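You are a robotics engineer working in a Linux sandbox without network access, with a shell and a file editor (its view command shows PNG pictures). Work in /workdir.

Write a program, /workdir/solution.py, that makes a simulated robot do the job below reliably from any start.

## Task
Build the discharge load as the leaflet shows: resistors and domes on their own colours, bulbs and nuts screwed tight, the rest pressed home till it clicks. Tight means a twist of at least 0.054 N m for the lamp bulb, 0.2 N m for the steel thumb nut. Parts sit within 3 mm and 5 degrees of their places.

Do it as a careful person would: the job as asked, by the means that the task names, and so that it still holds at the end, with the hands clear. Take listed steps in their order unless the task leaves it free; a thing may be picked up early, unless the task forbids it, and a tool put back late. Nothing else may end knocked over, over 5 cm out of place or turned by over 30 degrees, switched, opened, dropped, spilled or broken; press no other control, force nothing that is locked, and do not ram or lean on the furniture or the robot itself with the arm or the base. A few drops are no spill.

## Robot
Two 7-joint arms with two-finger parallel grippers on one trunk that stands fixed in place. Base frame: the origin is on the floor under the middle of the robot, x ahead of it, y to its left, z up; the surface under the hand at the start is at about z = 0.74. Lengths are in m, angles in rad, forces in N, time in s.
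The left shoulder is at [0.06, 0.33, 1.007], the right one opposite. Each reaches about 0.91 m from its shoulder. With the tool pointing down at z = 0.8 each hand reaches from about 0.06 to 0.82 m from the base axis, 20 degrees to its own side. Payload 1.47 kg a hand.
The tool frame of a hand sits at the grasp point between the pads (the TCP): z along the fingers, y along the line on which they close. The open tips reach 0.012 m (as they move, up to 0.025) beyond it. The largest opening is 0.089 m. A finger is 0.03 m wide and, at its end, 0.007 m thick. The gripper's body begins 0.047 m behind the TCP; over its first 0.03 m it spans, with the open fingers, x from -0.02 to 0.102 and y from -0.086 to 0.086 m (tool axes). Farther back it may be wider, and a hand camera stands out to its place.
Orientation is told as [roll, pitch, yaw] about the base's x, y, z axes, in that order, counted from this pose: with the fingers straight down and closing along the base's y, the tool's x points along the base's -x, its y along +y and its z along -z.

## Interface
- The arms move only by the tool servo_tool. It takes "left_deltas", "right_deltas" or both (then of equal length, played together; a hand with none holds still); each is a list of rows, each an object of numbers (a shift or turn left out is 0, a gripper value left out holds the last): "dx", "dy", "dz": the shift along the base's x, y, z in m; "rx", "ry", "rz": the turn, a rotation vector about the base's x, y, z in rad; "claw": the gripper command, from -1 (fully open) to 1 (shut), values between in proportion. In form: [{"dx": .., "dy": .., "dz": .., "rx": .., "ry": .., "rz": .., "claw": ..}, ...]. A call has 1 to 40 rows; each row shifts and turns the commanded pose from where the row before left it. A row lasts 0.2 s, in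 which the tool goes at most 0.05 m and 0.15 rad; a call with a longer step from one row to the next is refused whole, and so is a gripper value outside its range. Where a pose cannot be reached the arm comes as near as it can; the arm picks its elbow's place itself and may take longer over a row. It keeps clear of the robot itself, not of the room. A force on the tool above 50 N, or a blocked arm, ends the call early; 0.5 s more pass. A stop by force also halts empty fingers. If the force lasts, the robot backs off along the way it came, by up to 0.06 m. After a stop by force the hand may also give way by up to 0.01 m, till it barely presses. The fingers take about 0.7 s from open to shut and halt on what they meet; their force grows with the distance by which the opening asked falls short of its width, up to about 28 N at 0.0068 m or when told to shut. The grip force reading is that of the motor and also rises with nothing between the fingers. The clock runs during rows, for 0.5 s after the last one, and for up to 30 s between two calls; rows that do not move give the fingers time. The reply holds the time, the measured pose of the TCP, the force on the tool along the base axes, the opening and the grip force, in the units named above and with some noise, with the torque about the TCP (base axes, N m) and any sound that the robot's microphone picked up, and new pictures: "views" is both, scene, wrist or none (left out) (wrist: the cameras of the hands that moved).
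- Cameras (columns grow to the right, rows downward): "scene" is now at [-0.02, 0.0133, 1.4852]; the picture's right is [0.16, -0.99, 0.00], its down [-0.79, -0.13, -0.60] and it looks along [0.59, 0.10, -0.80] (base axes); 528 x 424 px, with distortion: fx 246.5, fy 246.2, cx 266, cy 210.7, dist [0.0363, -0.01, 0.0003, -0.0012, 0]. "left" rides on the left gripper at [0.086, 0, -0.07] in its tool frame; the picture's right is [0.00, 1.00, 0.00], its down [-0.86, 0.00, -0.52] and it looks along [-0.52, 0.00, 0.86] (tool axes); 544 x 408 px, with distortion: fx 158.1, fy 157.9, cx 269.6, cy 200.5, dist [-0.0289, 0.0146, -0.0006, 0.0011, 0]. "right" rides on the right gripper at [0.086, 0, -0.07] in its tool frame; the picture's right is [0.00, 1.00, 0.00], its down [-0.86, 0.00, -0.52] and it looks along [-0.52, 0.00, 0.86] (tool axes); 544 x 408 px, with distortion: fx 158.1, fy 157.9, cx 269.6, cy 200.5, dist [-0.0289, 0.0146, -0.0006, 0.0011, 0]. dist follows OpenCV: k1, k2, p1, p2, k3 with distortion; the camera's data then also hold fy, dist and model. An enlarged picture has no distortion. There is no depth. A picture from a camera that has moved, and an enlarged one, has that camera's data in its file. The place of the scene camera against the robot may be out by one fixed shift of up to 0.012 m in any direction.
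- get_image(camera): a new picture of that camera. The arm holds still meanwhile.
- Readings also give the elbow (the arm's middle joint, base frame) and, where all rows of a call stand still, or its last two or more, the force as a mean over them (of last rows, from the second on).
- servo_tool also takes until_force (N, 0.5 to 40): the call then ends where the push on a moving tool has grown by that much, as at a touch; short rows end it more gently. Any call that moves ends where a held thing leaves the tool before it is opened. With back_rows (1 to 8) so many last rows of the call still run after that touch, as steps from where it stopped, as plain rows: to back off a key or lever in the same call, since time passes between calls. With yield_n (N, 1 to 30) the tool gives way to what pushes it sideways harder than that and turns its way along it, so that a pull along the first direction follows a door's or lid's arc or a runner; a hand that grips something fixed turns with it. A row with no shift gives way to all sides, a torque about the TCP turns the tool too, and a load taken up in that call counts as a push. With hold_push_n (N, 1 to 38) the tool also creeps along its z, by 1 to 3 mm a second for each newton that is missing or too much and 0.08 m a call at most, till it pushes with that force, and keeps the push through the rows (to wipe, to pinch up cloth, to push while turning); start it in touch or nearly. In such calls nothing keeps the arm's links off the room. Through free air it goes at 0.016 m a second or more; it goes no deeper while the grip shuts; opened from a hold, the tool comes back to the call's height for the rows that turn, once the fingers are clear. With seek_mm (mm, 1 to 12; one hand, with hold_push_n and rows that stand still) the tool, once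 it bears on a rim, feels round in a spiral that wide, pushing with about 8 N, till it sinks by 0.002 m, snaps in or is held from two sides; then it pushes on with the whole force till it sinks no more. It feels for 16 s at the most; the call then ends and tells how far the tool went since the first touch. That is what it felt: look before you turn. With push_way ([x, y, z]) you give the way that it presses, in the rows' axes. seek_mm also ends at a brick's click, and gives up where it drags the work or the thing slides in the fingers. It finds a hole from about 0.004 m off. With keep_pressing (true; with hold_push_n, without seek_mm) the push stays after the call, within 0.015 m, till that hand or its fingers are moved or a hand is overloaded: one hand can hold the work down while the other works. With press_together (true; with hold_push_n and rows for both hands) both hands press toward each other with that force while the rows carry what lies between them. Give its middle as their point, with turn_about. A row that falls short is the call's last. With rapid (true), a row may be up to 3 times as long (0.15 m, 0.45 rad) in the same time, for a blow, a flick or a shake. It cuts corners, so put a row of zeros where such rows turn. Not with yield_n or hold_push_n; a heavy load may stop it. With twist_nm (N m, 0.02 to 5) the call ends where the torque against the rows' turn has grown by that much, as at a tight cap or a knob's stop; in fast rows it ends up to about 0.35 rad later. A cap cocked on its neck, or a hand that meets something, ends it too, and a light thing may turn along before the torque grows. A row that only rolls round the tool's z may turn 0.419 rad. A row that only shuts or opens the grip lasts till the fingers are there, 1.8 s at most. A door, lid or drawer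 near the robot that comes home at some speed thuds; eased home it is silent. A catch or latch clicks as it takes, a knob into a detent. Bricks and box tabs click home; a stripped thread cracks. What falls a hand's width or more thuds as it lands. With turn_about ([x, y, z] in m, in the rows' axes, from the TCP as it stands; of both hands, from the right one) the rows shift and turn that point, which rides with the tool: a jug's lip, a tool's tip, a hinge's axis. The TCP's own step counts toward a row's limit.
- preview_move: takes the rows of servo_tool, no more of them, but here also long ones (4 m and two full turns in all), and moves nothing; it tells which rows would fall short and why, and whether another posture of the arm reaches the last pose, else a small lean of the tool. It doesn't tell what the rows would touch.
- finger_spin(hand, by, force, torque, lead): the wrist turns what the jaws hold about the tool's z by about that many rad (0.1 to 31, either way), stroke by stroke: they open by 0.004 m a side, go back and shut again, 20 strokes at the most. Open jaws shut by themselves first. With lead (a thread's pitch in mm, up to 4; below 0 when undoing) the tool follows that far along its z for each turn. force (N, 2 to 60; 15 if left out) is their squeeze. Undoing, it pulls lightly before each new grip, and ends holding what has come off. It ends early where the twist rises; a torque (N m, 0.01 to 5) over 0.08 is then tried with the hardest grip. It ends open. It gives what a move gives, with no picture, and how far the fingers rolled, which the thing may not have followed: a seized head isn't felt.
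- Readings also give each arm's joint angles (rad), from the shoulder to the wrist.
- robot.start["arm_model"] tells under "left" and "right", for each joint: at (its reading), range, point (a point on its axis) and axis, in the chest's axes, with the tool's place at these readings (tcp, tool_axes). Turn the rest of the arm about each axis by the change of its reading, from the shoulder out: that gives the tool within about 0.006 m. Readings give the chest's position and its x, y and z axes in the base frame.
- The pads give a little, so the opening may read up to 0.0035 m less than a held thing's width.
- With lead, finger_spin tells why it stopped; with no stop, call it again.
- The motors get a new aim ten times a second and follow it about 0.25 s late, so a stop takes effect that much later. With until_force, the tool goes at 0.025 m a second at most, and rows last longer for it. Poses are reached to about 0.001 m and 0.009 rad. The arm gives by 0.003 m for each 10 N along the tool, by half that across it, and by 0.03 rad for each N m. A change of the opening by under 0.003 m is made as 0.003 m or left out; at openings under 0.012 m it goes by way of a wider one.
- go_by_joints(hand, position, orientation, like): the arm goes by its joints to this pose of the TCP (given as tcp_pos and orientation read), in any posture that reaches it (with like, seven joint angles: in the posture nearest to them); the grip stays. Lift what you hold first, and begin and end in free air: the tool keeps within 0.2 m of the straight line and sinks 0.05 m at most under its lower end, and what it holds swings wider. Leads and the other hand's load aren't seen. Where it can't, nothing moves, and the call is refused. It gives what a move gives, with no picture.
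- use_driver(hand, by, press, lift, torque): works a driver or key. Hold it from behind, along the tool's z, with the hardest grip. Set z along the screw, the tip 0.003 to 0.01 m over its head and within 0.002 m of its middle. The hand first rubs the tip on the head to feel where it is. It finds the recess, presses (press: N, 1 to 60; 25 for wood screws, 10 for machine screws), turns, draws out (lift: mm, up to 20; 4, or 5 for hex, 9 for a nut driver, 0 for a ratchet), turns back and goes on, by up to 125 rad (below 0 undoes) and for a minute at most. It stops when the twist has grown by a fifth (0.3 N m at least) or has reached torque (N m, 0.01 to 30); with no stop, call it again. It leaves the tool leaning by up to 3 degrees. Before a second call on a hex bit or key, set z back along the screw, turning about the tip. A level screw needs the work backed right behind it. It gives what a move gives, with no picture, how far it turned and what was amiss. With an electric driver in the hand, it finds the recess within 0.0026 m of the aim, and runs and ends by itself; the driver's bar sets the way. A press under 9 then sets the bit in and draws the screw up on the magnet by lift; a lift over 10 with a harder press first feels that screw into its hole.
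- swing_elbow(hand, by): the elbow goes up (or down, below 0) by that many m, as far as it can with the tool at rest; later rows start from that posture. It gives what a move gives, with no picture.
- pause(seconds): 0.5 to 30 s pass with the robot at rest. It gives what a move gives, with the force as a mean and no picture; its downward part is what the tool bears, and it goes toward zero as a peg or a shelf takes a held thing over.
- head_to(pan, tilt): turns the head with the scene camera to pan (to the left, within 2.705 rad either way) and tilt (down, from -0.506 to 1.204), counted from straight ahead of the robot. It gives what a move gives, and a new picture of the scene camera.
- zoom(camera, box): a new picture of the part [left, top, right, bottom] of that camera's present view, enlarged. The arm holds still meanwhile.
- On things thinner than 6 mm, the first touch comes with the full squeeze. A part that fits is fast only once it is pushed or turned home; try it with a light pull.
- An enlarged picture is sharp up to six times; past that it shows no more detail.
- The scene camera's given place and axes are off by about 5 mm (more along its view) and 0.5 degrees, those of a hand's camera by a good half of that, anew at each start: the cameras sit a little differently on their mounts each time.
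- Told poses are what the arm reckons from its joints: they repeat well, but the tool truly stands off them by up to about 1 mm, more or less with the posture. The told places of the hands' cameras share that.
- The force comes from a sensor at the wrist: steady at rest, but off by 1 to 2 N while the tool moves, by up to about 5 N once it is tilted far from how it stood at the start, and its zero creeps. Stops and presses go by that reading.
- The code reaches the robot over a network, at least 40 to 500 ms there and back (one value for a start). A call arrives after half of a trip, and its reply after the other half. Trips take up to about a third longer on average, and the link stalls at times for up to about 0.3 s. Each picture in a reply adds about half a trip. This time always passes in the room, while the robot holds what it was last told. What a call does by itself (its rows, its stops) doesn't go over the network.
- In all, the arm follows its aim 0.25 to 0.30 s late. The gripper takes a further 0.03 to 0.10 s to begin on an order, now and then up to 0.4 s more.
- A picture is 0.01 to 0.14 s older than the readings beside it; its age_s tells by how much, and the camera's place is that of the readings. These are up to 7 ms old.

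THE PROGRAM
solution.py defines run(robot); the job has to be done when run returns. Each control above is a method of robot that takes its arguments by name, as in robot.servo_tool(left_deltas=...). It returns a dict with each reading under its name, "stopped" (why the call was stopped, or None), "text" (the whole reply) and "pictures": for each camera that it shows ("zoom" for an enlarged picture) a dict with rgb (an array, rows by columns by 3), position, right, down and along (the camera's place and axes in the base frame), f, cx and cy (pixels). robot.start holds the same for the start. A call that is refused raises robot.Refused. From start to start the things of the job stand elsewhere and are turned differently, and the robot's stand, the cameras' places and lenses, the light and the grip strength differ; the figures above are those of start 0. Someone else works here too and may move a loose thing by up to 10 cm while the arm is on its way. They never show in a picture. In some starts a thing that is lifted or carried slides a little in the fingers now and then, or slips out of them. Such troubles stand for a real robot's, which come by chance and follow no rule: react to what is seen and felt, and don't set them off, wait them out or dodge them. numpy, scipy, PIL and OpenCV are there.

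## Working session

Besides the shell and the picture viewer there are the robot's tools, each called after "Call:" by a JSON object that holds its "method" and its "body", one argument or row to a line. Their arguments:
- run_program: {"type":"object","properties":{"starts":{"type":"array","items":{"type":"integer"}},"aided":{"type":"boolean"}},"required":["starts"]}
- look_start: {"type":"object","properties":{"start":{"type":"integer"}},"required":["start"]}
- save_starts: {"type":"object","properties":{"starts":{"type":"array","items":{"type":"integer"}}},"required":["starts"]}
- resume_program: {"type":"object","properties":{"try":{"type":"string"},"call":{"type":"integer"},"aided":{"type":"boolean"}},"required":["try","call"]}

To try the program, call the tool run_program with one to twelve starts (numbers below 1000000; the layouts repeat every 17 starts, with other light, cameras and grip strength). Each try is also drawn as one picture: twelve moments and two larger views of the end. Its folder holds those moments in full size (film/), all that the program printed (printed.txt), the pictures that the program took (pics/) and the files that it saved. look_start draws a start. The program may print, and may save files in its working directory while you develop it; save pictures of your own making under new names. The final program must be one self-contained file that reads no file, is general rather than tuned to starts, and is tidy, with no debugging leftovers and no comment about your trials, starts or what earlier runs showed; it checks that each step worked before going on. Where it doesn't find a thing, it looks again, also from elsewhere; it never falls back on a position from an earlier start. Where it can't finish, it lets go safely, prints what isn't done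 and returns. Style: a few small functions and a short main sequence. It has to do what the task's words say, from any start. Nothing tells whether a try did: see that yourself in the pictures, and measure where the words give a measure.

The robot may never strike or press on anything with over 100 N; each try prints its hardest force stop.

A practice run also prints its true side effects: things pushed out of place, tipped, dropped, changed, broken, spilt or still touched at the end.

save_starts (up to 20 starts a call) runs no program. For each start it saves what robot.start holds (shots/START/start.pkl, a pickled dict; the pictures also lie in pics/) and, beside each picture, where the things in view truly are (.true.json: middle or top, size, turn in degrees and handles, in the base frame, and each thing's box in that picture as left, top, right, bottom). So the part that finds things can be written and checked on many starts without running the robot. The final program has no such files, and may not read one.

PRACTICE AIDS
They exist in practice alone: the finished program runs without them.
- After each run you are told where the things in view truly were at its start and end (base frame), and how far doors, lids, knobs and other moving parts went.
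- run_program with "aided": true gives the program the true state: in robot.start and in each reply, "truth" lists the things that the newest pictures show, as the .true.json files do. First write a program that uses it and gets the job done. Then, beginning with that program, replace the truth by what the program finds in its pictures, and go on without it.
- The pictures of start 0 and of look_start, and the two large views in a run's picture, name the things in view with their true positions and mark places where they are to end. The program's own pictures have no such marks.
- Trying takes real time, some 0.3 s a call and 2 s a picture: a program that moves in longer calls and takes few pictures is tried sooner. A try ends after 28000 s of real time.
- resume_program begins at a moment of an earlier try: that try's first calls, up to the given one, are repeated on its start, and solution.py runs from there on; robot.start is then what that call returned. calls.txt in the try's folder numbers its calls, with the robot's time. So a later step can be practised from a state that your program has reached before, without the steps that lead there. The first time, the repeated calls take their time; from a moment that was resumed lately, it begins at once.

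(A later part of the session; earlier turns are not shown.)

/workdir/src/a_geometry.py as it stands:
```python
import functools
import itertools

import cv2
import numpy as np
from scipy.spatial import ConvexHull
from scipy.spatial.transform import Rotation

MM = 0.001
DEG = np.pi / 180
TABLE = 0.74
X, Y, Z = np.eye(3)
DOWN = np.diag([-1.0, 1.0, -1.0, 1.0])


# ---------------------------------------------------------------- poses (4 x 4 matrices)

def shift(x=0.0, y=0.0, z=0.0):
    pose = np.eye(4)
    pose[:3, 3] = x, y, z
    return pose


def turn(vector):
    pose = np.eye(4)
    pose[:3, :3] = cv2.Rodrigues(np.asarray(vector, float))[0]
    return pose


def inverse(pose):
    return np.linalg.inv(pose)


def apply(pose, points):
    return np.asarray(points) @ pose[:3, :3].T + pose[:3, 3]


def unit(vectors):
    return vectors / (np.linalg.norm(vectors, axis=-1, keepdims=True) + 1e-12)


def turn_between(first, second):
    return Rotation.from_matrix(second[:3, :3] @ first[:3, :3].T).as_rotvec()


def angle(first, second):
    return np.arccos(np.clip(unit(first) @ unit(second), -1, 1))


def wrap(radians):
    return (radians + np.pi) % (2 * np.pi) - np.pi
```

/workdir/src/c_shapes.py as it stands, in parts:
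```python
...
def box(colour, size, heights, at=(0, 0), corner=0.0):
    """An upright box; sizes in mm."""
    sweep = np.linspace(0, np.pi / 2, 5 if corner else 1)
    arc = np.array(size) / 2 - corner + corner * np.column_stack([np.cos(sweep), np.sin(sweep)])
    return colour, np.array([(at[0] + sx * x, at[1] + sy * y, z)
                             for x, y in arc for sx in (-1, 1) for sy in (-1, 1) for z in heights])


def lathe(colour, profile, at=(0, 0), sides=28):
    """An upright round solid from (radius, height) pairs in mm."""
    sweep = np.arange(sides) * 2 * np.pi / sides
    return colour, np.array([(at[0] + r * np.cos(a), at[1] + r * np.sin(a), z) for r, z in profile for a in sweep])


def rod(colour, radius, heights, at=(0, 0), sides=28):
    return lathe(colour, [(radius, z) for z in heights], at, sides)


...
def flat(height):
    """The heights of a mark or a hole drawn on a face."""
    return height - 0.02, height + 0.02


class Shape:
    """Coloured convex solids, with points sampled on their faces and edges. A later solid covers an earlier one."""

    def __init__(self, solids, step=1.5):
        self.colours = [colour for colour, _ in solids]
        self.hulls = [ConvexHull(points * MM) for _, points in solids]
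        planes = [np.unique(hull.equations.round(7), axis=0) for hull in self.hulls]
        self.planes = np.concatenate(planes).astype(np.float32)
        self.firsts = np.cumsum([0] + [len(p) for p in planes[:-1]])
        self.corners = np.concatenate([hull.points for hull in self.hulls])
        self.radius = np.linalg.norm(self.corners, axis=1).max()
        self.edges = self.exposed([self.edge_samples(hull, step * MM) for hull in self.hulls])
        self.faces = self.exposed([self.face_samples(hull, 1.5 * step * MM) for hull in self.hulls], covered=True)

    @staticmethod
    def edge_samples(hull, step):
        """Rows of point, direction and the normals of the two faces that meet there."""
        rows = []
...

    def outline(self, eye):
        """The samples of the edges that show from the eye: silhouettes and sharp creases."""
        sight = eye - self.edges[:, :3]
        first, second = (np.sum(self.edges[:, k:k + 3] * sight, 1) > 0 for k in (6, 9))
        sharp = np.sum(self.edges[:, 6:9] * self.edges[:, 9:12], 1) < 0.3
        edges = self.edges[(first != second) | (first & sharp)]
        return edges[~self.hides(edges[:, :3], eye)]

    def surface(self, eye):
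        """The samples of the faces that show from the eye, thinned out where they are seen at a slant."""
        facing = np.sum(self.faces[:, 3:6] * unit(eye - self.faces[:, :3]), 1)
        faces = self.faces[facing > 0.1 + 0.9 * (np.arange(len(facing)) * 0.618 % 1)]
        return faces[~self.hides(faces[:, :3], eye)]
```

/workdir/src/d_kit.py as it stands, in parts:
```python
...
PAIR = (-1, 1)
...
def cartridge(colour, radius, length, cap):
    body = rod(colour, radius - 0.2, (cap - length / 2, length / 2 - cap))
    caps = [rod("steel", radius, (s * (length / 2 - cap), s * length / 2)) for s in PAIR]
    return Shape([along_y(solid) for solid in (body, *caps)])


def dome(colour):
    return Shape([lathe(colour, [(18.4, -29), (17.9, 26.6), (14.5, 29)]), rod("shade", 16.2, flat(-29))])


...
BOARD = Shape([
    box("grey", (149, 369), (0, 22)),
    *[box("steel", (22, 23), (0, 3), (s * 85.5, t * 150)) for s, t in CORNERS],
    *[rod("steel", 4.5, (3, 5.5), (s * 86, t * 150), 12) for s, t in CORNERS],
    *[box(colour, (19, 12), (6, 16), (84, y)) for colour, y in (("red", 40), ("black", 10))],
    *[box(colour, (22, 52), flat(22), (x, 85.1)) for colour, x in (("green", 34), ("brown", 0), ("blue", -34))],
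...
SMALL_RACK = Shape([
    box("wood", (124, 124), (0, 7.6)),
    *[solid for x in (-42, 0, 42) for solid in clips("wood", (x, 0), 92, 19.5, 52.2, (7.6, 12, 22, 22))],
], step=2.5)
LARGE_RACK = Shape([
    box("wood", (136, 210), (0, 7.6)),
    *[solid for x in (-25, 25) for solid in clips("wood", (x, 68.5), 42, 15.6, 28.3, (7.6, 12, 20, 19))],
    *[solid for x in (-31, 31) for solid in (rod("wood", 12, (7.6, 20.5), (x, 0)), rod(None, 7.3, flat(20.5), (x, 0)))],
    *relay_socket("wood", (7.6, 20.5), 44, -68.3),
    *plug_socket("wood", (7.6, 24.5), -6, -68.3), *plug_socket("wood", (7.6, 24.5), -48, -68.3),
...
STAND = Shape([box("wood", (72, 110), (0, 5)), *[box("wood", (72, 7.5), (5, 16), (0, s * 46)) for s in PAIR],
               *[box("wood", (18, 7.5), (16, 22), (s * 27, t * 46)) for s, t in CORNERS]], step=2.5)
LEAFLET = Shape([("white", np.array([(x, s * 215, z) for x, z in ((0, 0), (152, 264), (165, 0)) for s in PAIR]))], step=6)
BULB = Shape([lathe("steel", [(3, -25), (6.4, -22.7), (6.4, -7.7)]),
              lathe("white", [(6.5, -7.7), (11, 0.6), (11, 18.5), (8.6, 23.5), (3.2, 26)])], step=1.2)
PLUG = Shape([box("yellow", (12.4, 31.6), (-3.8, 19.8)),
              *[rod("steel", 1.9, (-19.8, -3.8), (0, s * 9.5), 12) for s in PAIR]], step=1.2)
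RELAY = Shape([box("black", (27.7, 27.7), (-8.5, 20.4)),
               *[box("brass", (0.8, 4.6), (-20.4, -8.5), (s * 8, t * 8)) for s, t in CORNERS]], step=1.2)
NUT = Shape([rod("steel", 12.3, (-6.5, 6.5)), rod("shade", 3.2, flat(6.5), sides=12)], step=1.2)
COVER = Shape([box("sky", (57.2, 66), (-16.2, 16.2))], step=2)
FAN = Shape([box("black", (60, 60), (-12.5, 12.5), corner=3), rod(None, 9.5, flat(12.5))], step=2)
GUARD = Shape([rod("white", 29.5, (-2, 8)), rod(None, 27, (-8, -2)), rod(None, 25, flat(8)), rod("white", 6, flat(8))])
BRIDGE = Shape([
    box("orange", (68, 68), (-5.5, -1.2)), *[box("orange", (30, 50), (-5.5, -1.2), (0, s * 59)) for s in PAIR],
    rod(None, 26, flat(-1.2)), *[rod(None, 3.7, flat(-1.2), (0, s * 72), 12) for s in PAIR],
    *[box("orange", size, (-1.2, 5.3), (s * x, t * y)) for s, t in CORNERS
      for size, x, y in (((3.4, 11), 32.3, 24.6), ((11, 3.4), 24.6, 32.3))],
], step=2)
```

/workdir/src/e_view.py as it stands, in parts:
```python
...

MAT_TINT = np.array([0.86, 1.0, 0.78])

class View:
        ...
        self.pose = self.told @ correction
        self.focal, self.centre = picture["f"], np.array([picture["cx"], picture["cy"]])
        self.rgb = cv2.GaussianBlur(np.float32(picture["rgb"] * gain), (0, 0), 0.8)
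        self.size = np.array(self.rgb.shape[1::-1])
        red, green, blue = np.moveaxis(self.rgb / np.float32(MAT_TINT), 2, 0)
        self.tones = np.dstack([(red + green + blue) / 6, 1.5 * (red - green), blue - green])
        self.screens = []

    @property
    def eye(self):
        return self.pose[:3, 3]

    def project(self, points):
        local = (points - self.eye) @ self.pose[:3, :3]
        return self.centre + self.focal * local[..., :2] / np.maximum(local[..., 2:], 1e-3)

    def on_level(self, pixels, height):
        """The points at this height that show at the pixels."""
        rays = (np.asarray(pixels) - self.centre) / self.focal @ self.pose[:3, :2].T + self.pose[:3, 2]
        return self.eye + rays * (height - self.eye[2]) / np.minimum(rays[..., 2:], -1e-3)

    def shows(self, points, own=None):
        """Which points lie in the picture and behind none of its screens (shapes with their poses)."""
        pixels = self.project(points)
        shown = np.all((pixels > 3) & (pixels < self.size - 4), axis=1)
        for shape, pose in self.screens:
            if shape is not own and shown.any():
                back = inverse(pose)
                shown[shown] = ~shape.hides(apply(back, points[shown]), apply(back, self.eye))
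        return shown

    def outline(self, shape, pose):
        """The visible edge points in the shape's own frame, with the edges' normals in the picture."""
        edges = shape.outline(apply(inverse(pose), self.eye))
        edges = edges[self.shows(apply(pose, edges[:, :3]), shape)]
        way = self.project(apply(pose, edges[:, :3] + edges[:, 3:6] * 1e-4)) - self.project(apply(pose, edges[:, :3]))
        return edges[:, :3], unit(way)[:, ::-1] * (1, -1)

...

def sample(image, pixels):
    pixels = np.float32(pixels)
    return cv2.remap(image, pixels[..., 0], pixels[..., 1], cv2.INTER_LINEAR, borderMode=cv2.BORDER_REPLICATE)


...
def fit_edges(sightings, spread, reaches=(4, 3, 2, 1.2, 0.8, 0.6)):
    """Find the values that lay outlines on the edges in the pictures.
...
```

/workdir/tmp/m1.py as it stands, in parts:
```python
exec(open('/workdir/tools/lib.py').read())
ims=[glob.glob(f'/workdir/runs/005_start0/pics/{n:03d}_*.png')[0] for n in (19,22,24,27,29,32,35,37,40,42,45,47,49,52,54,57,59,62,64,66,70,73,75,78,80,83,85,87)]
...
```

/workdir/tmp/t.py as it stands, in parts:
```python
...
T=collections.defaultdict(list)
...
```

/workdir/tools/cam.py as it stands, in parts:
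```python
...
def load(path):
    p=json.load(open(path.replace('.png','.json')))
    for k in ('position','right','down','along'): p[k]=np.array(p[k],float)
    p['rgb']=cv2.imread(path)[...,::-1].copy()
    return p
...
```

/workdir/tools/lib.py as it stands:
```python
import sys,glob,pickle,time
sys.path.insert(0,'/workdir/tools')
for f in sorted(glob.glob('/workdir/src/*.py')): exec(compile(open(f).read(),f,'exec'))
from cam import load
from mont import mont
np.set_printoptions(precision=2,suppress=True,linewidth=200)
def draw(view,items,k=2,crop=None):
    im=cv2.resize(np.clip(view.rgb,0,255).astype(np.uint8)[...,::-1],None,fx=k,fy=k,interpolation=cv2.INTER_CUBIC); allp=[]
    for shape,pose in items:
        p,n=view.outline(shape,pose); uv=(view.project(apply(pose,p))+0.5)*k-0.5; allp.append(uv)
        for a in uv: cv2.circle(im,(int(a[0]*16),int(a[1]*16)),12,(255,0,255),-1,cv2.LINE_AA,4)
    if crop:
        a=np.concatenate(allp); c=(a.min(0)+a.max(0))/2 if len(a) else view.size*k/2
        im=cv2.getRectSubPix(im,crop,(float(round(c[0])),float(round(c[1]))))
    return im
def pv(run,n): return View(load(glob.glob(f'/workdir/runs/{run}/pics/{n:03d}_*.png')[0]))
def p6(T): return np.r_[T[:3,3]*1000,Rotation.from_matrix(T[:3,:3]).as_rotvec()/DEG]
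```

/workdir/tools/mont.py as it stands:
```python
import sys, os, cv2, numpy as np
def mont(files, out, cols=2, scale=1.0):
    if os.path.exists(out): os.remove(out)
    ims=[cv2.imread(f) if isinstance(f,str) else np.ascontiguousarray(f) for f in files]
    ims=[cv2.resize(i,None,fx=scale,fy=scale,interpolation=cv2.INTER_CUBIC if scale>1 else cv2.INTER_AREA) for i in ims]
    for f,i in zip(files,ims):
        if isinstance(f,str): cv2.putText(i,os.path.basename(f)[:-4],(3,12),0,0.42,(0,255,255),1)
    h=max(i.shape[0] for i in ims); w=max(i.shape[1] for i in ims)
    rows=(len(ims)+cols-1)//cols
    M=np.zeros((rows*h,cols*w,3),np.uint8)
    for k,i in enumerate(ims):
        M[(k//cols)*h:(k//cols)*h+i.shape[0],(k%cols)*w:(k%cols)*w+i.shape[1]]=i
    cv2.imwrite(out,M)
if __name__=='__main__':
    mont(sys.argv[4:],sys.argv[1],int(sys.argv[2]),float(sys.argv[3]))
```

View /workdir/tmp/a.png

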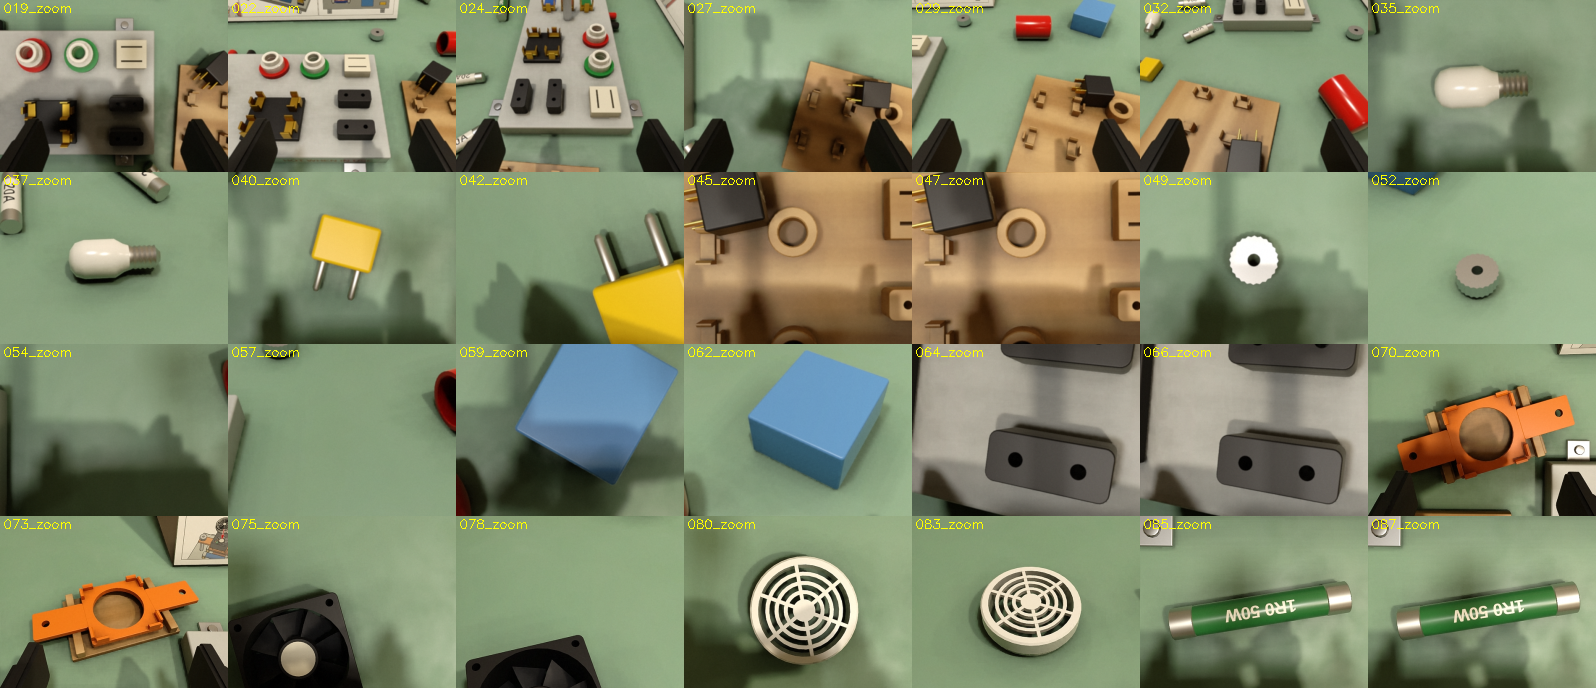

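```bash
cd /workdir; python - <<'E'
s=open('src/e_view.py').read()
old=s[s.index('MAT_TINT ='):s.index('    @property')]
new='''MAT = np.float32([129, 150, 117])


def is_mat(rgb):
    red, green, blue = np.moveaxis(np.float32(rgb), -1, 0)
    return (green > 1.06 * red) & (green < 1.4 * red) & (green > 1.05 * blue) & (green > 40)


class View:
    """An undistorted picture with the pose of its camera."""

    def __init__(self, rgb, pose, focal, centre):
        self.rgb = cv2.GaussianBlur(np.float32(rgb), (0, 0), 0.8)
        self.pose, self.focal, self.centre = pose, focal, np.array(centre)
        self.size = np.array(self.rgb.shape[1::-1])
        red, green, blue = np.moveaxis(self.rgb * MAT[1] / MAT, 2, 0)
        self.tones = np.dstack([(red + green + blue) / 6, 1.5 * (red - green), blue - green])
        self.screens = []

'''
s=s.replace(old,new)
s=s.replace('''def sample(image, pixels):''','''def camera_pose(picture):
    pose = shift(*picture["position"])
    pose[:3, :3] = Rotation.from_matrix(np.transpose([picture[axis] for axis in ("right", "down", "along")])).as_matrix()
    return pose


def view_of(picture, pose):
    """The picture as a view, with its colours scaled so that the mat always looks the same."""
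    rgb = picture["rgb"]
    mat = rgb[::4, ::4][is_mat(rgb[::4, ::4])]
    gain = MAT / np.percentile(mat, 70, axis=0) if len(mat) > 400 else 1
    return View(rgb * gain, pose, picture["f"], (picture["cx"], picture["cy"]))


def sample(image, pixels):''')
open('src/e_view.py','w').write(s)
s=open('tools/lib.py').read()
s=s.replace("def pv(run,n): return View(load(glob.glob(f'/workdir/runs/{run}/pics/{n:03d}_*.png')[0]))","def vf(f):\n    p=load(f); return view_of(p,camera_pose(p))\ndef pv(run,n): return vf(glob.glob(f'/workdir/runs/{run}/pics/{n:03d}_*.png')[0])")
open('tools/lib.py','w').write(s)
E
cat > tmp/pal.py <<'E'
exec(open('/workdir/tools/lib.py').read())
import json
def overhead(views, low, high, pixel):
    eye = views[0].eye
    pose = shift(*eye); pose[:3,:3]=np.transpose([-Y,-X,-Z])
    xs, ys = np.arange(high[0], low[0], -pixel), np.arange(high[1], low[1], -pixel)
    ground = np.dstack([*np.meshgrid(xs, ys, indexing='ij'), np.full((len(xs),len(ys)), TABLE)])
    total, weights = MAT*1e-6, 1e-6
    for view in views:
        pixels = view.project(ground)
        weight = np.clip(np.minimum(pixels, view.size-1-pixels).min(2, keepdims=True), 0, 30)
        total, weights = total + weight*sample(view.rgb, pixels), weights+weight
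    return View(total/weights, pose, (eye[2]-TABLE)/pixel, (np.array(high)-eye[:2])[::-1]/pixel)
def edge_maps(view):
    gx, gy = (cv2.Sobel(view.tones, cv2.CV_32F, a, 1-a, scale=1/8) for a in (1,0))
    out=[]
    for a in np.arange(8)*np.pi/8:
        c,s=np.float32([np.cos(a),np.sin(a)])
        across=np.linalg.norm(gx*c+gy*s,axis=2); along=np.linalg.norm(gy*c-gx*s,axis=2)
        k=np.maximum(across-1.2*along,0)/(0.6+0.02*view.tones[...,0])
        out.append(k**2/(1+k**2))
    return np.array(out)
def runs():
    return [(i,f'004_start{i}' if i<9 else f'007_start{i+17}') for i in range(17)]
def top(run):
    return overhead([vf(f) for f in sorted(glob.glob(f'/workdir/runs/{run}/pics/*_zoom.png'))],(0.25,-0.75),(1.05,0.78),0.001)
def rest(shape,rot): return shift(0,0,-apply(rot,shape.corners)[:,2].min())@rot
if __name__=='__main__':
  LY=turn(Y*np.pi/2); I=np.eye(4)
  K={'fan bridge':(BRIDGE,I),'green power resistor':(cartridge('green',9,100,12),I),'brown power resistor':(cartridge('brown',9,100,12),I),'blue power resistor':(cartridge('blue',9,100,12),I),
  'cooling fan':(FAN,I),'fan guard':(GUARD,I),'cartridge fuse':(cartridge('white',7.15,51,11),I),'lamp bulb':(BULB,LY),'red lamp dome':(dome('red'),LY),'green lamp dome':(dome('green'),LY),'link plug':(PLUG,LY),'steel thumb nut':(NUT,I)}
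  data={}; poses={}
  for i,run in runs():
    v=top(run); E=edge_maps(v); t=json.load(open(f'/workdir/shots/{i}/pics/000_scene.true.json'))['things']
    for th in t:
        if th['name'] not in K: print(i,th); continue
        sh,rot=K[th['name']]; best=(0,None)
        g=np.mgrid[-22:23,-22:23].reshape(2,-1).T
        for yaw in np.arange(0,360,6)*DEG:
            P=shift(*th['centre'])@turn(Z*yaw)@rot
            p,n=v.outline(sh,P)
            if len(p)<10: continue
            k=max(1,len(p)//100); p,n=p[::k],n[::k]
            uv=np.round(v.project(apply(P,p))).astype(int); b=np.round(np.arctan2(n[:,1],n[:,0])/np.pi*8).astype(int)%8
            idx=(b*E.shape[1]+uv[:,1])*E.shape[2]+uv[:,0]
            sc=np.take(E,idx[None]+(g[:,1]*E.shape[2]+g[:,0])[:,None],mode='clip').mean(1); j=sc.argmax()
            if sc[j]>best[0]: best=(sc[j],shift(-g[j,1]*MM,-g[j,0]*MM)@P)
        if best[1] is None: continue
        P=best[1]; poses[i,th['name'],tuple(th['centre'])]=best
        f=sh.surface(apply(inverse(P),v.eye)); c=sample(v.rgb,v.project(apply(P,f[:,:3]))[None])[0]
        for k,col in enumerate(sh.colours):
            m=f[:,-1]==k
            if m.sum()>3 and best[0]>0.4: data.setdefault((col,th['name']),[]).append(c[m])
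  pickle.dump((data,poses),open('/workdir/tmp/pal.pkl','wb'))
  for k in sorted(data,key=str):
    c=np.concatenate(data[k])+8; f=np.column_stack([np.log(c[:,0]/c[:,1]),np.log(c[:,2]/c[:,1]),np.log(c.max(1)/158)])
    print(k,len(data[k]),np.median(c-8,0).round(),*[np.percentile(f[:,j],[15,50,85]) for j in range(3)])
E
time python tmp/pal.py
```

```text
12 {'name': 'plug-in relay', 'centre': [0.453, -0.186, 0.754], 'size': [0.028, 0.028, 0.041], 'yaw': 21.0, 'tilt': 90, 'foot_top_z': [0.74, 0.768], 'box': [317, 223, 328, 234]}
('black', 'cooling fan') 17 [18. 19. 14.] [-0.14  0.04  0.1 ] [-0.26 -0.14 -0.05] [-2.37 -1.75 -1.08]
('blue', 'blue power resistor') 17 [ 60.  86. 134.] [-0.47 -0.29 -0.02] [0.06 0.38 0.52] [-0.51 -0.11  0.11]
('brown', 'brown power resistor') 17 [122.  68.  38.] [0.16 0.46 0.66] [-0.62 -0.44 -0.17] [-0.66 -0.19  0.13]
('green', 'green lamp dome') 17 [ 30. 118.  38.] [-1.33 -1.13 -0.7 ] [-1.08 -0.96 -0.71] [-0.87 -0.23 -0.09]
('green', 'green power resistor') 17 [ 59. 106.  54.] [-0.73 -0.46 -0.11] [-0.76 -0.55 -0.24] [-0.75 -0.33  0.05]
('orange', 'fan bridge') 186 [223. 112.  22.] [0.64 0.68 0.76] [-1.45 -1.31 -1.01] [-0.02  0.38  0.43]
('red', 'red lamp dome') 17 [164.  23.  11.] [1.01 1.68 1.94] [-0.49 -0.42 -0.27] [-0.51  0.09  0.25]
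('shade', 'steel thumb nut') 34 [45. 40. 33.] [0.06 0.1  0.14] [-0.21 -0.16 -0.13] [-1.47 -1.09 -0.48]
('steel', 'blue power resistor') 34 [112. 109.  85.] [-0.15  0.03  0.1 ] [-0.33 -0.24 -0.08] [-0.45 -0.24  0.13]
('steel', 'brown power resistor') 34 [113. 107.  81.] [-0.14  0.04  0.11] [-0.34 -0.26 -0.14] [-0.47 -0.26  0.12]
('steel', 'cartridge fuse') 66 [122. 119.  94.] [-0.12  0.02  0.07] [-0.31 -0.22 -0.13] [-0.44 -0.18  0.19]
('steel', 'green power resistor') 34 [108. 109.  82.] [-0.15  0.01  0.07] [-0.34 -0.25 -0.12] [-0.48 -0.28  0.13]
('steel', 'lamp bulb') 34 [112. 107.  84.] [-0.07  0.04  0.09] [-0.31 -0.22 -0.12] [-0.5  -0.27  0.09]
('steel', 'link plug') 68 [124. 120.  92.] [-0.05  0.02  0.15] [-0.41 -0.22 -0.14] [-0.39 -0.16  0.02]
('steel', 'steel thumb nut') 34 [116. 109.  91.] [-0.17  0.03  0.09] [-0.26 -0.17 -0.12] [-0.54 -0.24 -0.06]
('white', 'cartridge fuse') 33 [178. 169. 147.] [0.01 0.05 0.07] [-0.18 -0.13 -0.11] [-0.09  0.16  0.36]
('white', 'fan guard') 32 [189. 181. 161.] [0.   0.05 0.07] [-0.19 -0.11 -0.09] [-0.18  0.22  0.39]
('white', 'lamp bulb') 34 [204. 192. 168.] [0.02 0.06 0.07] [-0.19 -0.12 -0.1 ] [-0.07  0.29  0.43]
('yellow', 'link plug') 34 [197. 162.  18.] [0.14 0.21 0.23] [-2.21 -1.79 -1.04] [-0.19  0.26  0.4 ]
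(None, 'cooling fan') 17 [201. 185. 162.] [0.07 0.08 0.09] [-0.15 -0.13 -0.07] [-1.37  0.28  0.39]
(None, 'fan bridge') 34 [150. 100.  46.] [0.32 0.37 0.76] [-1.02 -0.64 -0.54] [-0.46  0.    0.09]
(None, 'fan guard') 32 [156. 146. 130.] [0.04 0.07 0.08] [-0.16 -0.11 -0.09] [-0.36  0.04  0.24]
real	0m36.808s
user	0m37.102s
sys	0m0.736s
```

```bash
cd /workdir; cat tools/ba.py; python - <<'E'
exec(open('/workdir/tools/lib.py').read())
ims=[glob.glob(f'/workdir/runs/005_start0/pics/{n:03d}_*.png')[0] for n in (75,80,83,85,35,70)]
mont(ims,'/workdir/tmp/a.png',3,1)
E
```

```text
from lib import *
class PShape(Shape):
    @staticmethod
    def edge_samples(hull, step):
        rows=[]
        for face,(corners,others) in enumerate(zip(hull.simplices,hull.neighbors)):
            for k,other in enumerate(others):
                first,second=hull.equations[[face,other],:3]; ia,ib=np.delete(corners,k); a,b=hull.points[[ia,ib]]; L=np.linalg.norm(b-a)
                if other>face and first@second<0.9999 and L>0.3*MM:
                    c=int(np.ceil(L/step)); rows+=[[*(a+(b-a)*(i+.5)/c),*(b-a)/L,*first,*second,ia,ib,(i+.5)/c] for i in range(c)]
        return np.array(rows)
class P(dict):
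    __getattr__=dict.__getitem__
def ba(build,params,sight,spread,reaches,step=2,pspread=3):
    """sight(values)->[(view,pose)]"""
    params=P(params); keys=list(params); spread=np.asarray(spread,float); x=np.zeros(len(spread)); p0=np.array([params[k] for k in keys],float); dp=np.zeros(len(keys))
    for reach in reaches:
        params=P(zip(keys,p0+dp*pspread)); sol=build(params); S=PShape(sol,step)
        V=np.concatenate([s[1] for s in sol])*MM; first=np.cumsum([0]+[len(s[1]) for s in sol])
        dV=[np.concatenate([s[1] for s in build(P({**params,k:params[k]+1e-3*pspread}))])*MM-V for k in keys]
        varied=[sight((x+1e-3*e)*spread) for e in np.eye(len(x))]
        J=[];G=[];W=[];sh=[]
        for k,(v,T) in enumerate(sight(x*spread)):
            e=S.outline(apply(inverse(T),v.eye)); e=e[v.shows(apply(T,e[:,:3]))]; pts=e[:,:3]
            if len(e)<5: continue
            px=v.project(apply(T,pts)); nr=unit(v.project(apply(T,pts+e[:,3:6]*1e-4))-px)[:,::-1]*(1,-1)
            scale=v.focal*MM/np.linalg.norm(apply(T,pts.mean(0))-v.eye); w=max(reach*scale,2); gap,clear=v.find_edges(px,nr,w)
            o=first[e[:,-1].astype(int)]; ia=o+e[:,12].astype(int); ib=o+e[:,13].astype(int); t=e[:,14:15]
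            mv=[v.project(apply(u[k][1],pts))-px for u in varied]+[v.project(apply(T,pts+d[ia]*(1-t)+d[ib]*t))-px for d in dV]
            J.append((np.array(mv)*nr).sum(2).T*1e3/w); G.append(gap/w); W.append(clear); sh.append(np.mean(clear*np.exp(-(gap/max(.6*scale,1.2))**2)))
        J,G,W=map(np.concatenate,(J,G,W)); c=np.zeros(J.shape[1])
        for tol in (.8,.5,.35,.35):
            tr=W/(1+((G-J@c)/tol)**2)**2; c=np.linalg.solve(J.T*tr@J+np.eye(len(c)),J.T@(tr*G)-np.r_[x,dp])
        x=x+c[:len(x)]; dp=dp+c[len(x):]
    params=P(zip(keys,p0+dp*pspread))
    print(' '.join(f'{k}={v:.2f}' for k,v in params.items())); print('shares',np.array(sh))
    return params,x*spread
```

View /workdir/tmp/a.png

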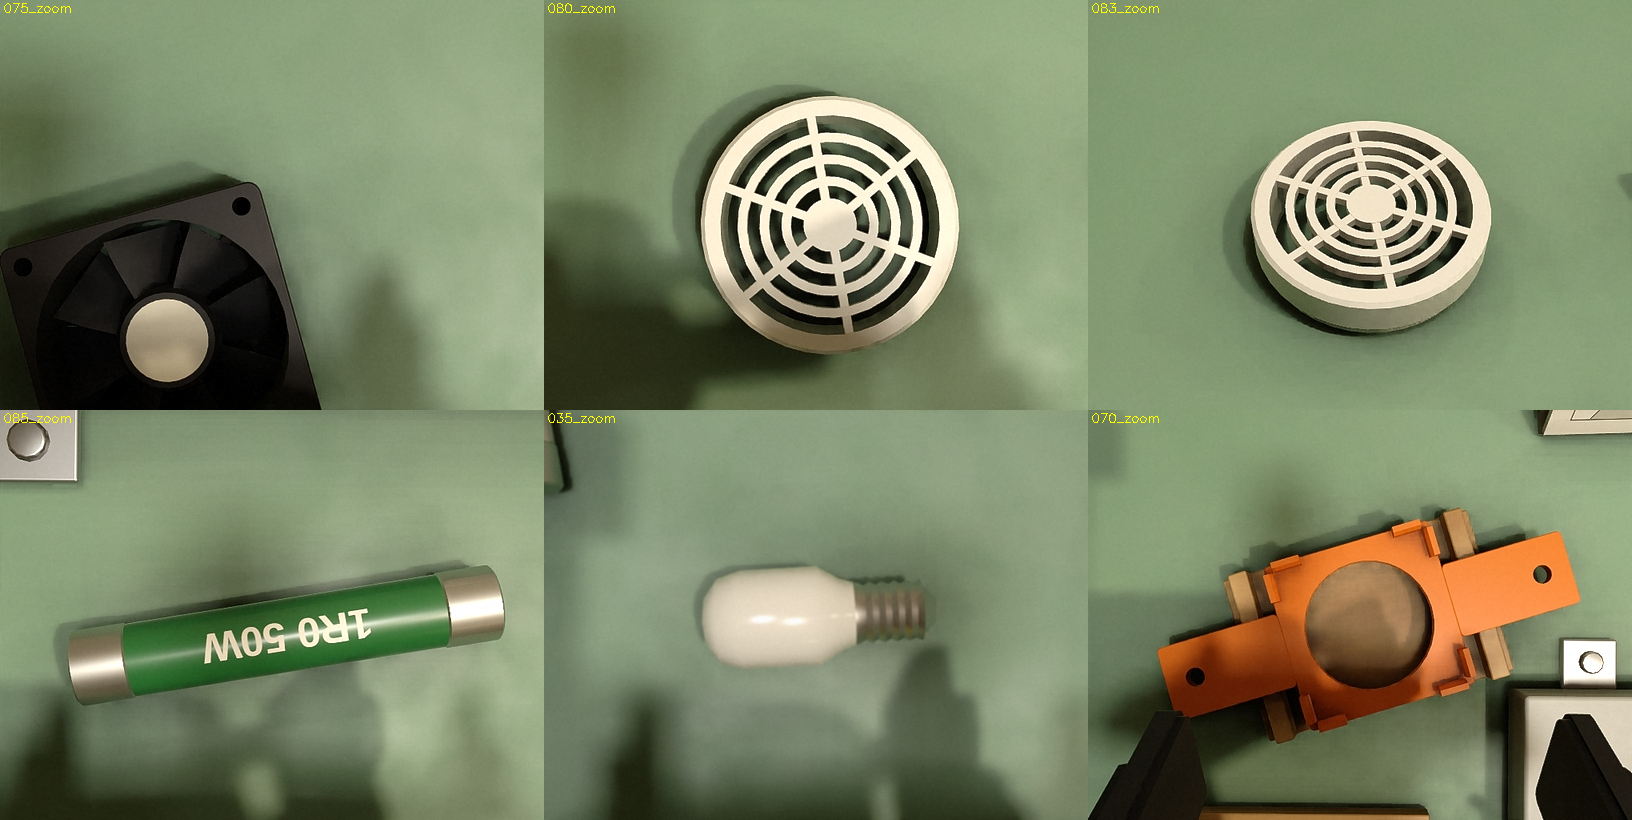

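```bash
cd /workdir; python - <<'E'
s=open('src/d_kit.py').read()
s=s.replace('''FAN = Shape([box("black", (60, 60), (-12.5, 12.5), corner=3), rod(None, 9.5, flat(12.5))], step=2)''','''FAN = Shape([box("black", (60, 60), (-12.5, 12.5), corner=3), rod("white", 9.2, flat(12.5))], step=2)''')
s=s.replace('rod(None, 25, flat(8))','rod("grey", 25, flat(8))')
open('src/d_kit.py','w').write(s)
s=open('src/c_shapes.py').read()
s=s.replace('''def outline(self, eye):''','''def outline(self, eye, most=3000):''').replace('''        edges = self.edges[(first != second) | (first & sharp)]
''','''        edges = thinned(self.edges[(first != second) | (first & sharp)], most)
''').replace('def surface(self, eye):','def surface(self, eye, most):').replace('''        faces = self.faces[facing > 0.1 + 0.9 * (np.arange(len(facing)) * 0.618 % 1)]
''','''        faces = thinned(self.faces[facing > 0.1 + 0.9 * (np.arange(len(facing)) * 0.618 % 1)], most)
''').replace('''class Shape:''','''def thinned(rows, most):
    return rows[np.linspace(0, len(rows) - 1, most).astype(int)] if len(rows) > most else rows


class Shape:''')
open('src/c_shapes.py','w').write(s)
s=open('src/e_view.py').read()
s=s.replace('def outline(self, shape, pose):','def outline(self, shape, pose, most=3000):').replace('shape.outline(apply(inverse(pose), self.eye))','shape.outline(apply(inverse(pose), self.eye), most)')
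open('src/e_view.py','w').write(s)
E
cat > src/f_find.py <<'E'


# ---------------------------------------------------------------- finding things by colour and outline

# For each colour: how it looks beside the mat, and the spread of log(red / green) and of log(blue / green).
PALETTE = {
    "mat": (MAT, 0.05, 0.08), "grey": ((170, 163, 145), 0.05, 0.06), "white": ((205, 194, 170), 0.05, 0.07),
    "steel": ((125, 122, 100), 0.09, 0.1), "black": ((20, 20, 16), 0.12, 0.12), "shade": ((45, 40, 33), 0.6, 0.4),
    "red": ((164, 23, 11), 0.4, 0.2), "green": ((40, 112, 44), 0.3, 0.25), "brown": ((122, 66, 37), 0.17, 0.15),
    "blue": ((56, 84, 136), 0.17, 0.15), "sky": ((80, 125, 165), 0.1, 0.09), "yellow": ((205, 168, 18), 0.07, 0.45),
    "orange": ((223, 110, 22), 0.09, 0.25), "wood": ((170, 120, 65), 0.08, 0.15), "brass": ((160, 115, 30), 0.1, 0.35),
}
DIRECTIONS = 8


def overhead(views, low, high, pixel):
    """The pictures of one camera joined into one that looks straight down at a part of the table."""
    eye = views[0].eye
    xs, ys = np.meshgrid(np.arange(high[0], low[0], -pixel), np.arange(high[1], low[1], -pixel), indexing="ij")
    ground = np.dstack([xs, ys, np.full(xs.shape, TABLE)])
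    total, weights = MAT * 1e-6, 1e-6
    for view in views:
        pixels = view.project(ground)
        weight = np.clip(np.minimum(pixels, view.size - 1 - pixels).min(2), 0, 30) * sample(view.open, pixels)
        total, weights = total + weight[..., None] * sample(view.rgb, pixels), weights + weight[..., None]
    joined = View(total / weights, shift(*eye) @ turn(Z * np.pi / 2) @ DOWN, (eye[2] - TABLE) / pixel,
                  (high - eye[:2])[::-1] / pixel)
    joined.open = np.uint8(weights[..., 0] > 1)
    return joined


def colour_features(rgb):
    red, green, blue = np.log(np.moveaxis(np.float32(rgb), -1, 0) + 8)
    return red - green, blue - green, np.maximum(np.maximum(red, green), blue)


class Survey:
    """A view from above, sorted into edges and colours, in which things are rated and sought."""

    def __init__(self, view):
        self.view, self.pixel = view, (view.eye[2] - TABLE) / view.focal
        right, down = (cv2.Sobel(view.tones, cv2.CV_32F, k, 1 - k, scale=1 / 8) for k in (1, 0))
        slopes = np.float32([np.linalg.norm(right * np.cos(a) + down * np.sin(a), axis=2)
                             for a in np.float32(np.arange(DIRECTIONS) * np.pi / DIRECTIONS)])
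        contrast = np.maximum(slopes - 1.5 * np.roll(slopes, DIRECTIONS // 2, 0), 0) / (0.6 + 0.02 * view.tones[..., 0])
        self.edges = np.array([cv2.dilate(c ** 2 / (1 + c ** 2), np.ones((3, 3))) for c in contrast])
        features, self.likeness = colour_features(view.rgb), {}
        for name, (rgb, red_spread, blue_spread) in PALETTE.items():
            red, blue, light = (seen - known for seen, known in zip(features, colour_features(rgb)))
            light = light / np.where((light < 0) | (name in ("steel", "black")), np.float32(0.6), np.float32(0.3))
            self.likeness[name] = (1 + ((red / red_spread) ** 2 + (blue / blue_spread) ** 2 + light ** 2) / 8) ** -4
        self.explained = self.likeness["mat"] + 0.04

    def explain(self, shape, pose):
        """Discount the pixels that this thing accounts for."""
        for colour, hull in zip(shape.colours, shape.hulls):
            if colour:
                corners = cv2.convexHull(np.int32(self.view.project(apply(pose, hull.points))))
                inside = cv2.fillConvexPoly(np.zeros_like(self.view.open), corners, 1)
                inside = cv2.polylines(inside, [corners], True, 1, 5).view(bool)
                self.explained[inside] += 6 * self.likeness[colour][inside]

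    def rate(self, shape, pose, reach=0.0, stride=1):
        """The best match (0 to 1) of the shape within reach of the pose, and the pose that gives it."""
        view = self.view
        points, normals = view.outline(shape, pose, 200)
        faces = shape.surface(apply(inverse(pose), view.eye), 200)
        faces = faces[view.shows(apply(pose, faces[:, :3]), shape)]
        if min(len(points), len(faces)) < 12:
            return 0.0, pose
        steps = np.arange(-(count := int(reach / self.pixel / stride)), count + 1) * stride
        moves = np.add.outer(steps * view.size[0], steps).reshape(-1, 1)

        def places(rows):
            return moves + np.int64(np.round(view.project(apply(pose, rows[:, :3])))) @ (1, view.size[0])

        ways = np.int64(np.round(np.arctan2(normals[:, 1], normals[:, 0]) / np.pi * DIRECTIONS)) % DIRECTIONS
        edges = self.edges.take(places(points) + ways * self.explained.size, mode="clip").mean(1)
        colours, total, weights = np.array(shape.colours)[faces[:, -1].astype(int)], 0, 1e-6
        for colour in set(colours) - {None}:
            pixels = places(faces[colours == colour])
            likeness, weight = self.likeness[colour].take(pixels, mode="clip"), pixels.shape[1] ** 0.7
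            total += weight * np.mean(likeness / (likeness + self.explained.take(pixels, mode="clip")), axis=1)
            weights += weight
        scores = total / weights * (0.1 + 0.9 * edges)
        down, right = divmod(scores.argmax(), len(steps))
        return scores.max(), shift(-steps[down] * self.pixel, -steps[right] * self.pixel) @ pose

    def seeds(self, colour, size, count):
        """The pixels around which most of this colour is not yet accounted for."""
        evidence = self.likeness[colour] / (self.likeness[colour] + self.explained) * self.view.open
        width = max(3, int(size / self.pixel / 3))
        density = cv2.blur(cv2.blur(evidence[::3, ::3] ** 2, (width, width)), (width // 2 + 1, width // 2 + 1))
        for _ in range(count):
            _, peak, _, place = cv2.minMaxLoc(density)
            if peak > 0.12:
                cv2.circle(density, place, width, 0, -1)
                yield 3 * np.array(place)

    def settle(self, shape, pose):
        """The match and the pose after laying the outline on the edges nearby."""
        fitted = fit_pose([self.view], shape, pose, (4 * MM, 4 * MM, 0.1 * MM, 4 * DEG, 4 * DEG, 6 * DEG), (4, 3, 2))[0]
        return max(self.rate(shape, pose), self.rate(shape, fitted), key=first)

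    def seek(self, thing):
        """The best match of the thing anywhere in the view, and its pose there."""
        shape, found = thing.shape, [(0.0, None)]
        for pixel in self.seeds(shape.colour, shape.girth, 5):
            for rest in thing.rests():
                pose = shift(*self.view.on_level(pixel, rest[2, 3])[:2]) @ rest
                found.append(self.rate(shape, pose, 0.5 * shape.radius + 3 * MM, 2 + int(shape.radius / 0.05)))
        found = [max((self.rate(shape, swung(pose, k * DEG), 4 * MM + 0.05 * shape.radius) for k in range(-6, 7, 2)),
                     key=first) for score, pose in sorted(found, key=first)[-4:] if score > 0.05]
        return max((self.settle(shape, pose) for _, pose in found), key=first, default=(0.0, None))
E
python - <<'E'
s=open('/workdir/src/a_geometry.py').read()
s+='''

def swung(pose, yaw):
    """The pose turned about the upright through its own place."""
    return nudged(pose, (0, 0, 0, 0, 0, yaw))


def nudged(pose, values):
    """The pose shifted by the first three values and turned in its place by the next three."""
    return shift(*(pose[:3, 3] + values[:3])) @ turn(values[3:6]) @ shift(*-pose[:3, 3]) @ pose


def first(pair):
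    return pair[0]
'''
open('/workdir/src/a_geometry.py','w').write(s)
s=open('/workdir/src/e_view.py').read()
s=s.replace('''        self.screens = []
''','''        self.open = np.ones(self.rgb.shape[:2], np.uint8)
        self.screens = []
''').replace('''        for shape, pose in self.screens:
''','''        shown[shown] = self.open[tuple(np.int64(pixels[shown]).T[::-1])]
        for shape, pose in self.screens:
''')
s+='''

def fit_pose(views, shape, pose, spread, reaches):
    """The pose nearby that fits the views best, and the mean share of the outlines that lies on edges."""
    values, shares = fit_edges(lambda values: [(view, shape, nudged(pose, values)) for view in views], spread, reaches)
    return nudged(pose, values), shares.mean()
'''
open('/workdir/src/e_view.py','w').write(s)
s=open('/workdir/src/c_shapes.py').read()
s=s.replace('''covered=True)

    @static''','''covered=True)
        self.colour = self.colours[np.bincount(self.faces[:, -1].astype(int)).argmax()]
        self.girth = np.median(np.ptp(self.corners, axis=0))

    @static''',1)
open('/workdir/src/c_shapes.py','w').write(s)
E
cat > src/d_things.py <<'E'


# ---------------------------------------------------------------- the things on the table

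UPRIGHT, UPSIDE_DOWN = np.eye(4), turn(Y * np.pi)
ON_FACE, ON_SIDE = turn(Y * np.pi / 2), turn(X * np.pi / 2)


class Thing:
    """A thing with its pose (None while it is lost). It looks the same in `fold` turns about its axis."""

    def __init__(self, name, shape, fold=1, ways=(UPRIGHT,), axis=Z):
        self.name, self.shape, self.fold, self.ways, self.axis = name, shape, fold, ways, axis
        self.pose = None

    def resting(self, way):
        return shift(z=TABLE - apply(way, self.shape.corners)[:, 2].min()) @ way

    def rests(self):
        """The poses in which it may lie on the table, over the origin."""
        for way in self.ways:
            period = 180 if self.axis is Y else 360 / self.fold if abs(way[2, 2]) > 0.9 else 360
            yield from (swung(self.resting(way), yaw * DEG) for yaw in np.arange(0, period, 10))
E
cat > tmp/det.py <<'E'
exec(open('/workdir/tools/lib.py').read())
import json
def runs(): return [(i,f'004_start{i}' if i<9 else f'007_start{i+17}') for i in range(17)]
def top(run): return overhead([vf(f) for f in sorted(glob.glob(f'/workdir/runs/{run}/pics/*_zoom.png'))],np.array((0.25,-0.75)),np.array((1.05,0.78)),0.001)
def kit():
    return [Thing('board',BOARD),Thing('large rack',LARGE_RACK),Thing('small rack',SMALL_RACK,2),Thing('fan bridge',BRIDGE,2),Thing('stand',STAND,2),Thing('cover',COVER,2),Thing('cooling fan',FAN,4),Thing('fan guard',GUARD,36),
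     *[Thing(c+' lamp dome',dome(c),36,(ON_FACE,UPRIGHT)) for c in ('red','green')],*[Thing(c+' power resistor',cartridge(c,9,100,12),36,axis=Y) for c in ('green','brown','blue')],
     Thing('plug-in relay',RELAY,2,(ON_FACE,)),*[Thing('link plug',PLUG,2,(ON_FACE,)) for _ in PAIR],*[Thing('lamp bulb',BULB,36,(ON_FACE,)) for _ in PAIR],*[Thing('cartridge fuse',cartridge('white',7.15,51,11),36,axis=Y) for _ in PAIR],*[Thing('steel thumb nut',NUT,36) for _ in PAIR]]
sel=[int(a) for a in sys.argv[1:]]
for i,run in runs():
    if sel and i not in sel: continue
    t0=time.time(); v=top(run)
    # mask wall and leaflet
    m=cv2.morphologyEx(np.uint8(is_mat(v.rgb))*v.open,cv2.MORPH_OPEN,np.ones((9,9)))
    cols=np.nonzero(m[100:].mean(0)>0.25)[0]; v.open[:,:cols[0]]=0; v.open[:,cols[-1]:]=0; v.open[:50]=0
    S=Survey(v); t1=time.time()
    w=cv2.morphologyEx(np.uint8(~is_mat(cv2.blur(v.rgb,(9,9))))*v.open,cv2.MORPH_CLOSE,np.ones((9,9))); w=cv2.morphologyEx(w,cv2.MORPH_OPEN,np.ones((1,151)))
    n,lab,st,_=cv2.connectedComponentsWithStats(w); k=max(range(1,n),key=lambda k:st[k,4]*(st[k,1]<150))
    cv2.fillConvexPoly(v.open,cv2.convexHull(np.argwhere(lab==k)[:,::-1].astype(np.int32)),0)
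    tr=json.load(open(f'/workdir/shots/{i}/pics/000_scene.true.json'))['things']; out=[];items=[]
    for th in kit():
        sc,P=S.seek(th)
        if P is None: out.append(f'{th.name}:NONE'); continue
        S.explain(th.shape,P); items.append((th.shape,P))
        d=min([np.linalg.norm(np.array(t['centre'][:2])-P[:2,3]) for t in tr if t['name']==th.name] or [0])
        out.append(f"{th.name.split()[-1][:5]}:{sc:.2f}"+(f'(!!{d*1000:.0f})' if d>0.028 else ''))
    print(i,f'{t1-t0:.1f}s {time.time()-t1:.0f}s',' '.join(out),flush=True)
    v.rgb[v.open==0]*=0.5
    cv2.imwrite(f'/workdir/tmp/det{i}.png',draw(v,items,1))
E
python tmp/det.py 10 3
```

```text
Traceback (most recent call last):
  File "/workdir/tmp/det.py", line 22, in <module>
    sc,P=S.seek(th)
         ~~~~~~^^^^
  File "/workdir/src/f_find.py", line 108, in seek
    for pixel in self.seeds(shape.colour, shape.girth, 5):
                 ~~~~~~~~~~^^^^^^^^^^^^^^^^^^^^^^^^^^^^^^
  File "/workdir/src/f_find.py", line 91, in seeds
    evidence = self.likeness[colour] / (self.likeness[colour] + self.explained) * self.view.open
               ~~~~~~~~~~~~~^^^^^^^^
KeyError: None
```

```bash
cd /workdir; python - <<'E'
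s=open('/workdir/src/c_shapes.py').read()
s=s.replace('''self.colours[np.bincount(self.faces[:, -1].astype(int)).argmax()]''','''self.colours[0]''')
open('/workdir/src/c_shapes.py','w').write(s)
s=open('/workdir/src/d_kit.py').read()
s=s.replace('''BULB = Shape([lathe("steel", [(3, -25), (6.4, -22.7), (6.4, -7.7)]),
              lathe("white", [(6.5, -7.7), (11, 0.6), (11, 18.5), (8.6, 23.5), (3.2, 26)])], step=1.2)''','''BULB = Shape([lathe("white", [(6.5, -7.7), (11, 0.6), (11, 18.5), (8.6, 23.5), (3.2, 26)]),
              lathe("steel", [(3, -25), (6.4, -22.7), (6.4, -7.7)])], step=1.2)''')
open('/workdir/src/d_kit.py','w').write(s)
E
python tmp/det.py 10 3
```

```text
3 1.8s 5s board:0.72 rack:0.77 rack:0.82 bridg:0.74 stand:0.28 cover:0.79 fan:0.77 guard:0.90 dome:0.85 dome:0.80 resis:0.59 resis:0.69 resis:0.70 relay:0.71 plug:0.80 plug:0.70 bulb:0.78 bulb:0.56 fuse:0.45 fuse:0.43 nut:0.73 nut:0.65
10 1.2s 5s board:0.75 rack:0.78 rack:0.80 bridg:0.77 stand:0.29 cover:0.77 fan:0.75 guard:0.81 dome:0.87 dome:0.88 resis:0.33 resis:0.66 resis:0.61 relay:0.60 plug:0.75 plug:0.75 bulb:0.79 bulb:0.74 fuse:0.70 fuse:0.58 nut:0.63 nut:0.59
```

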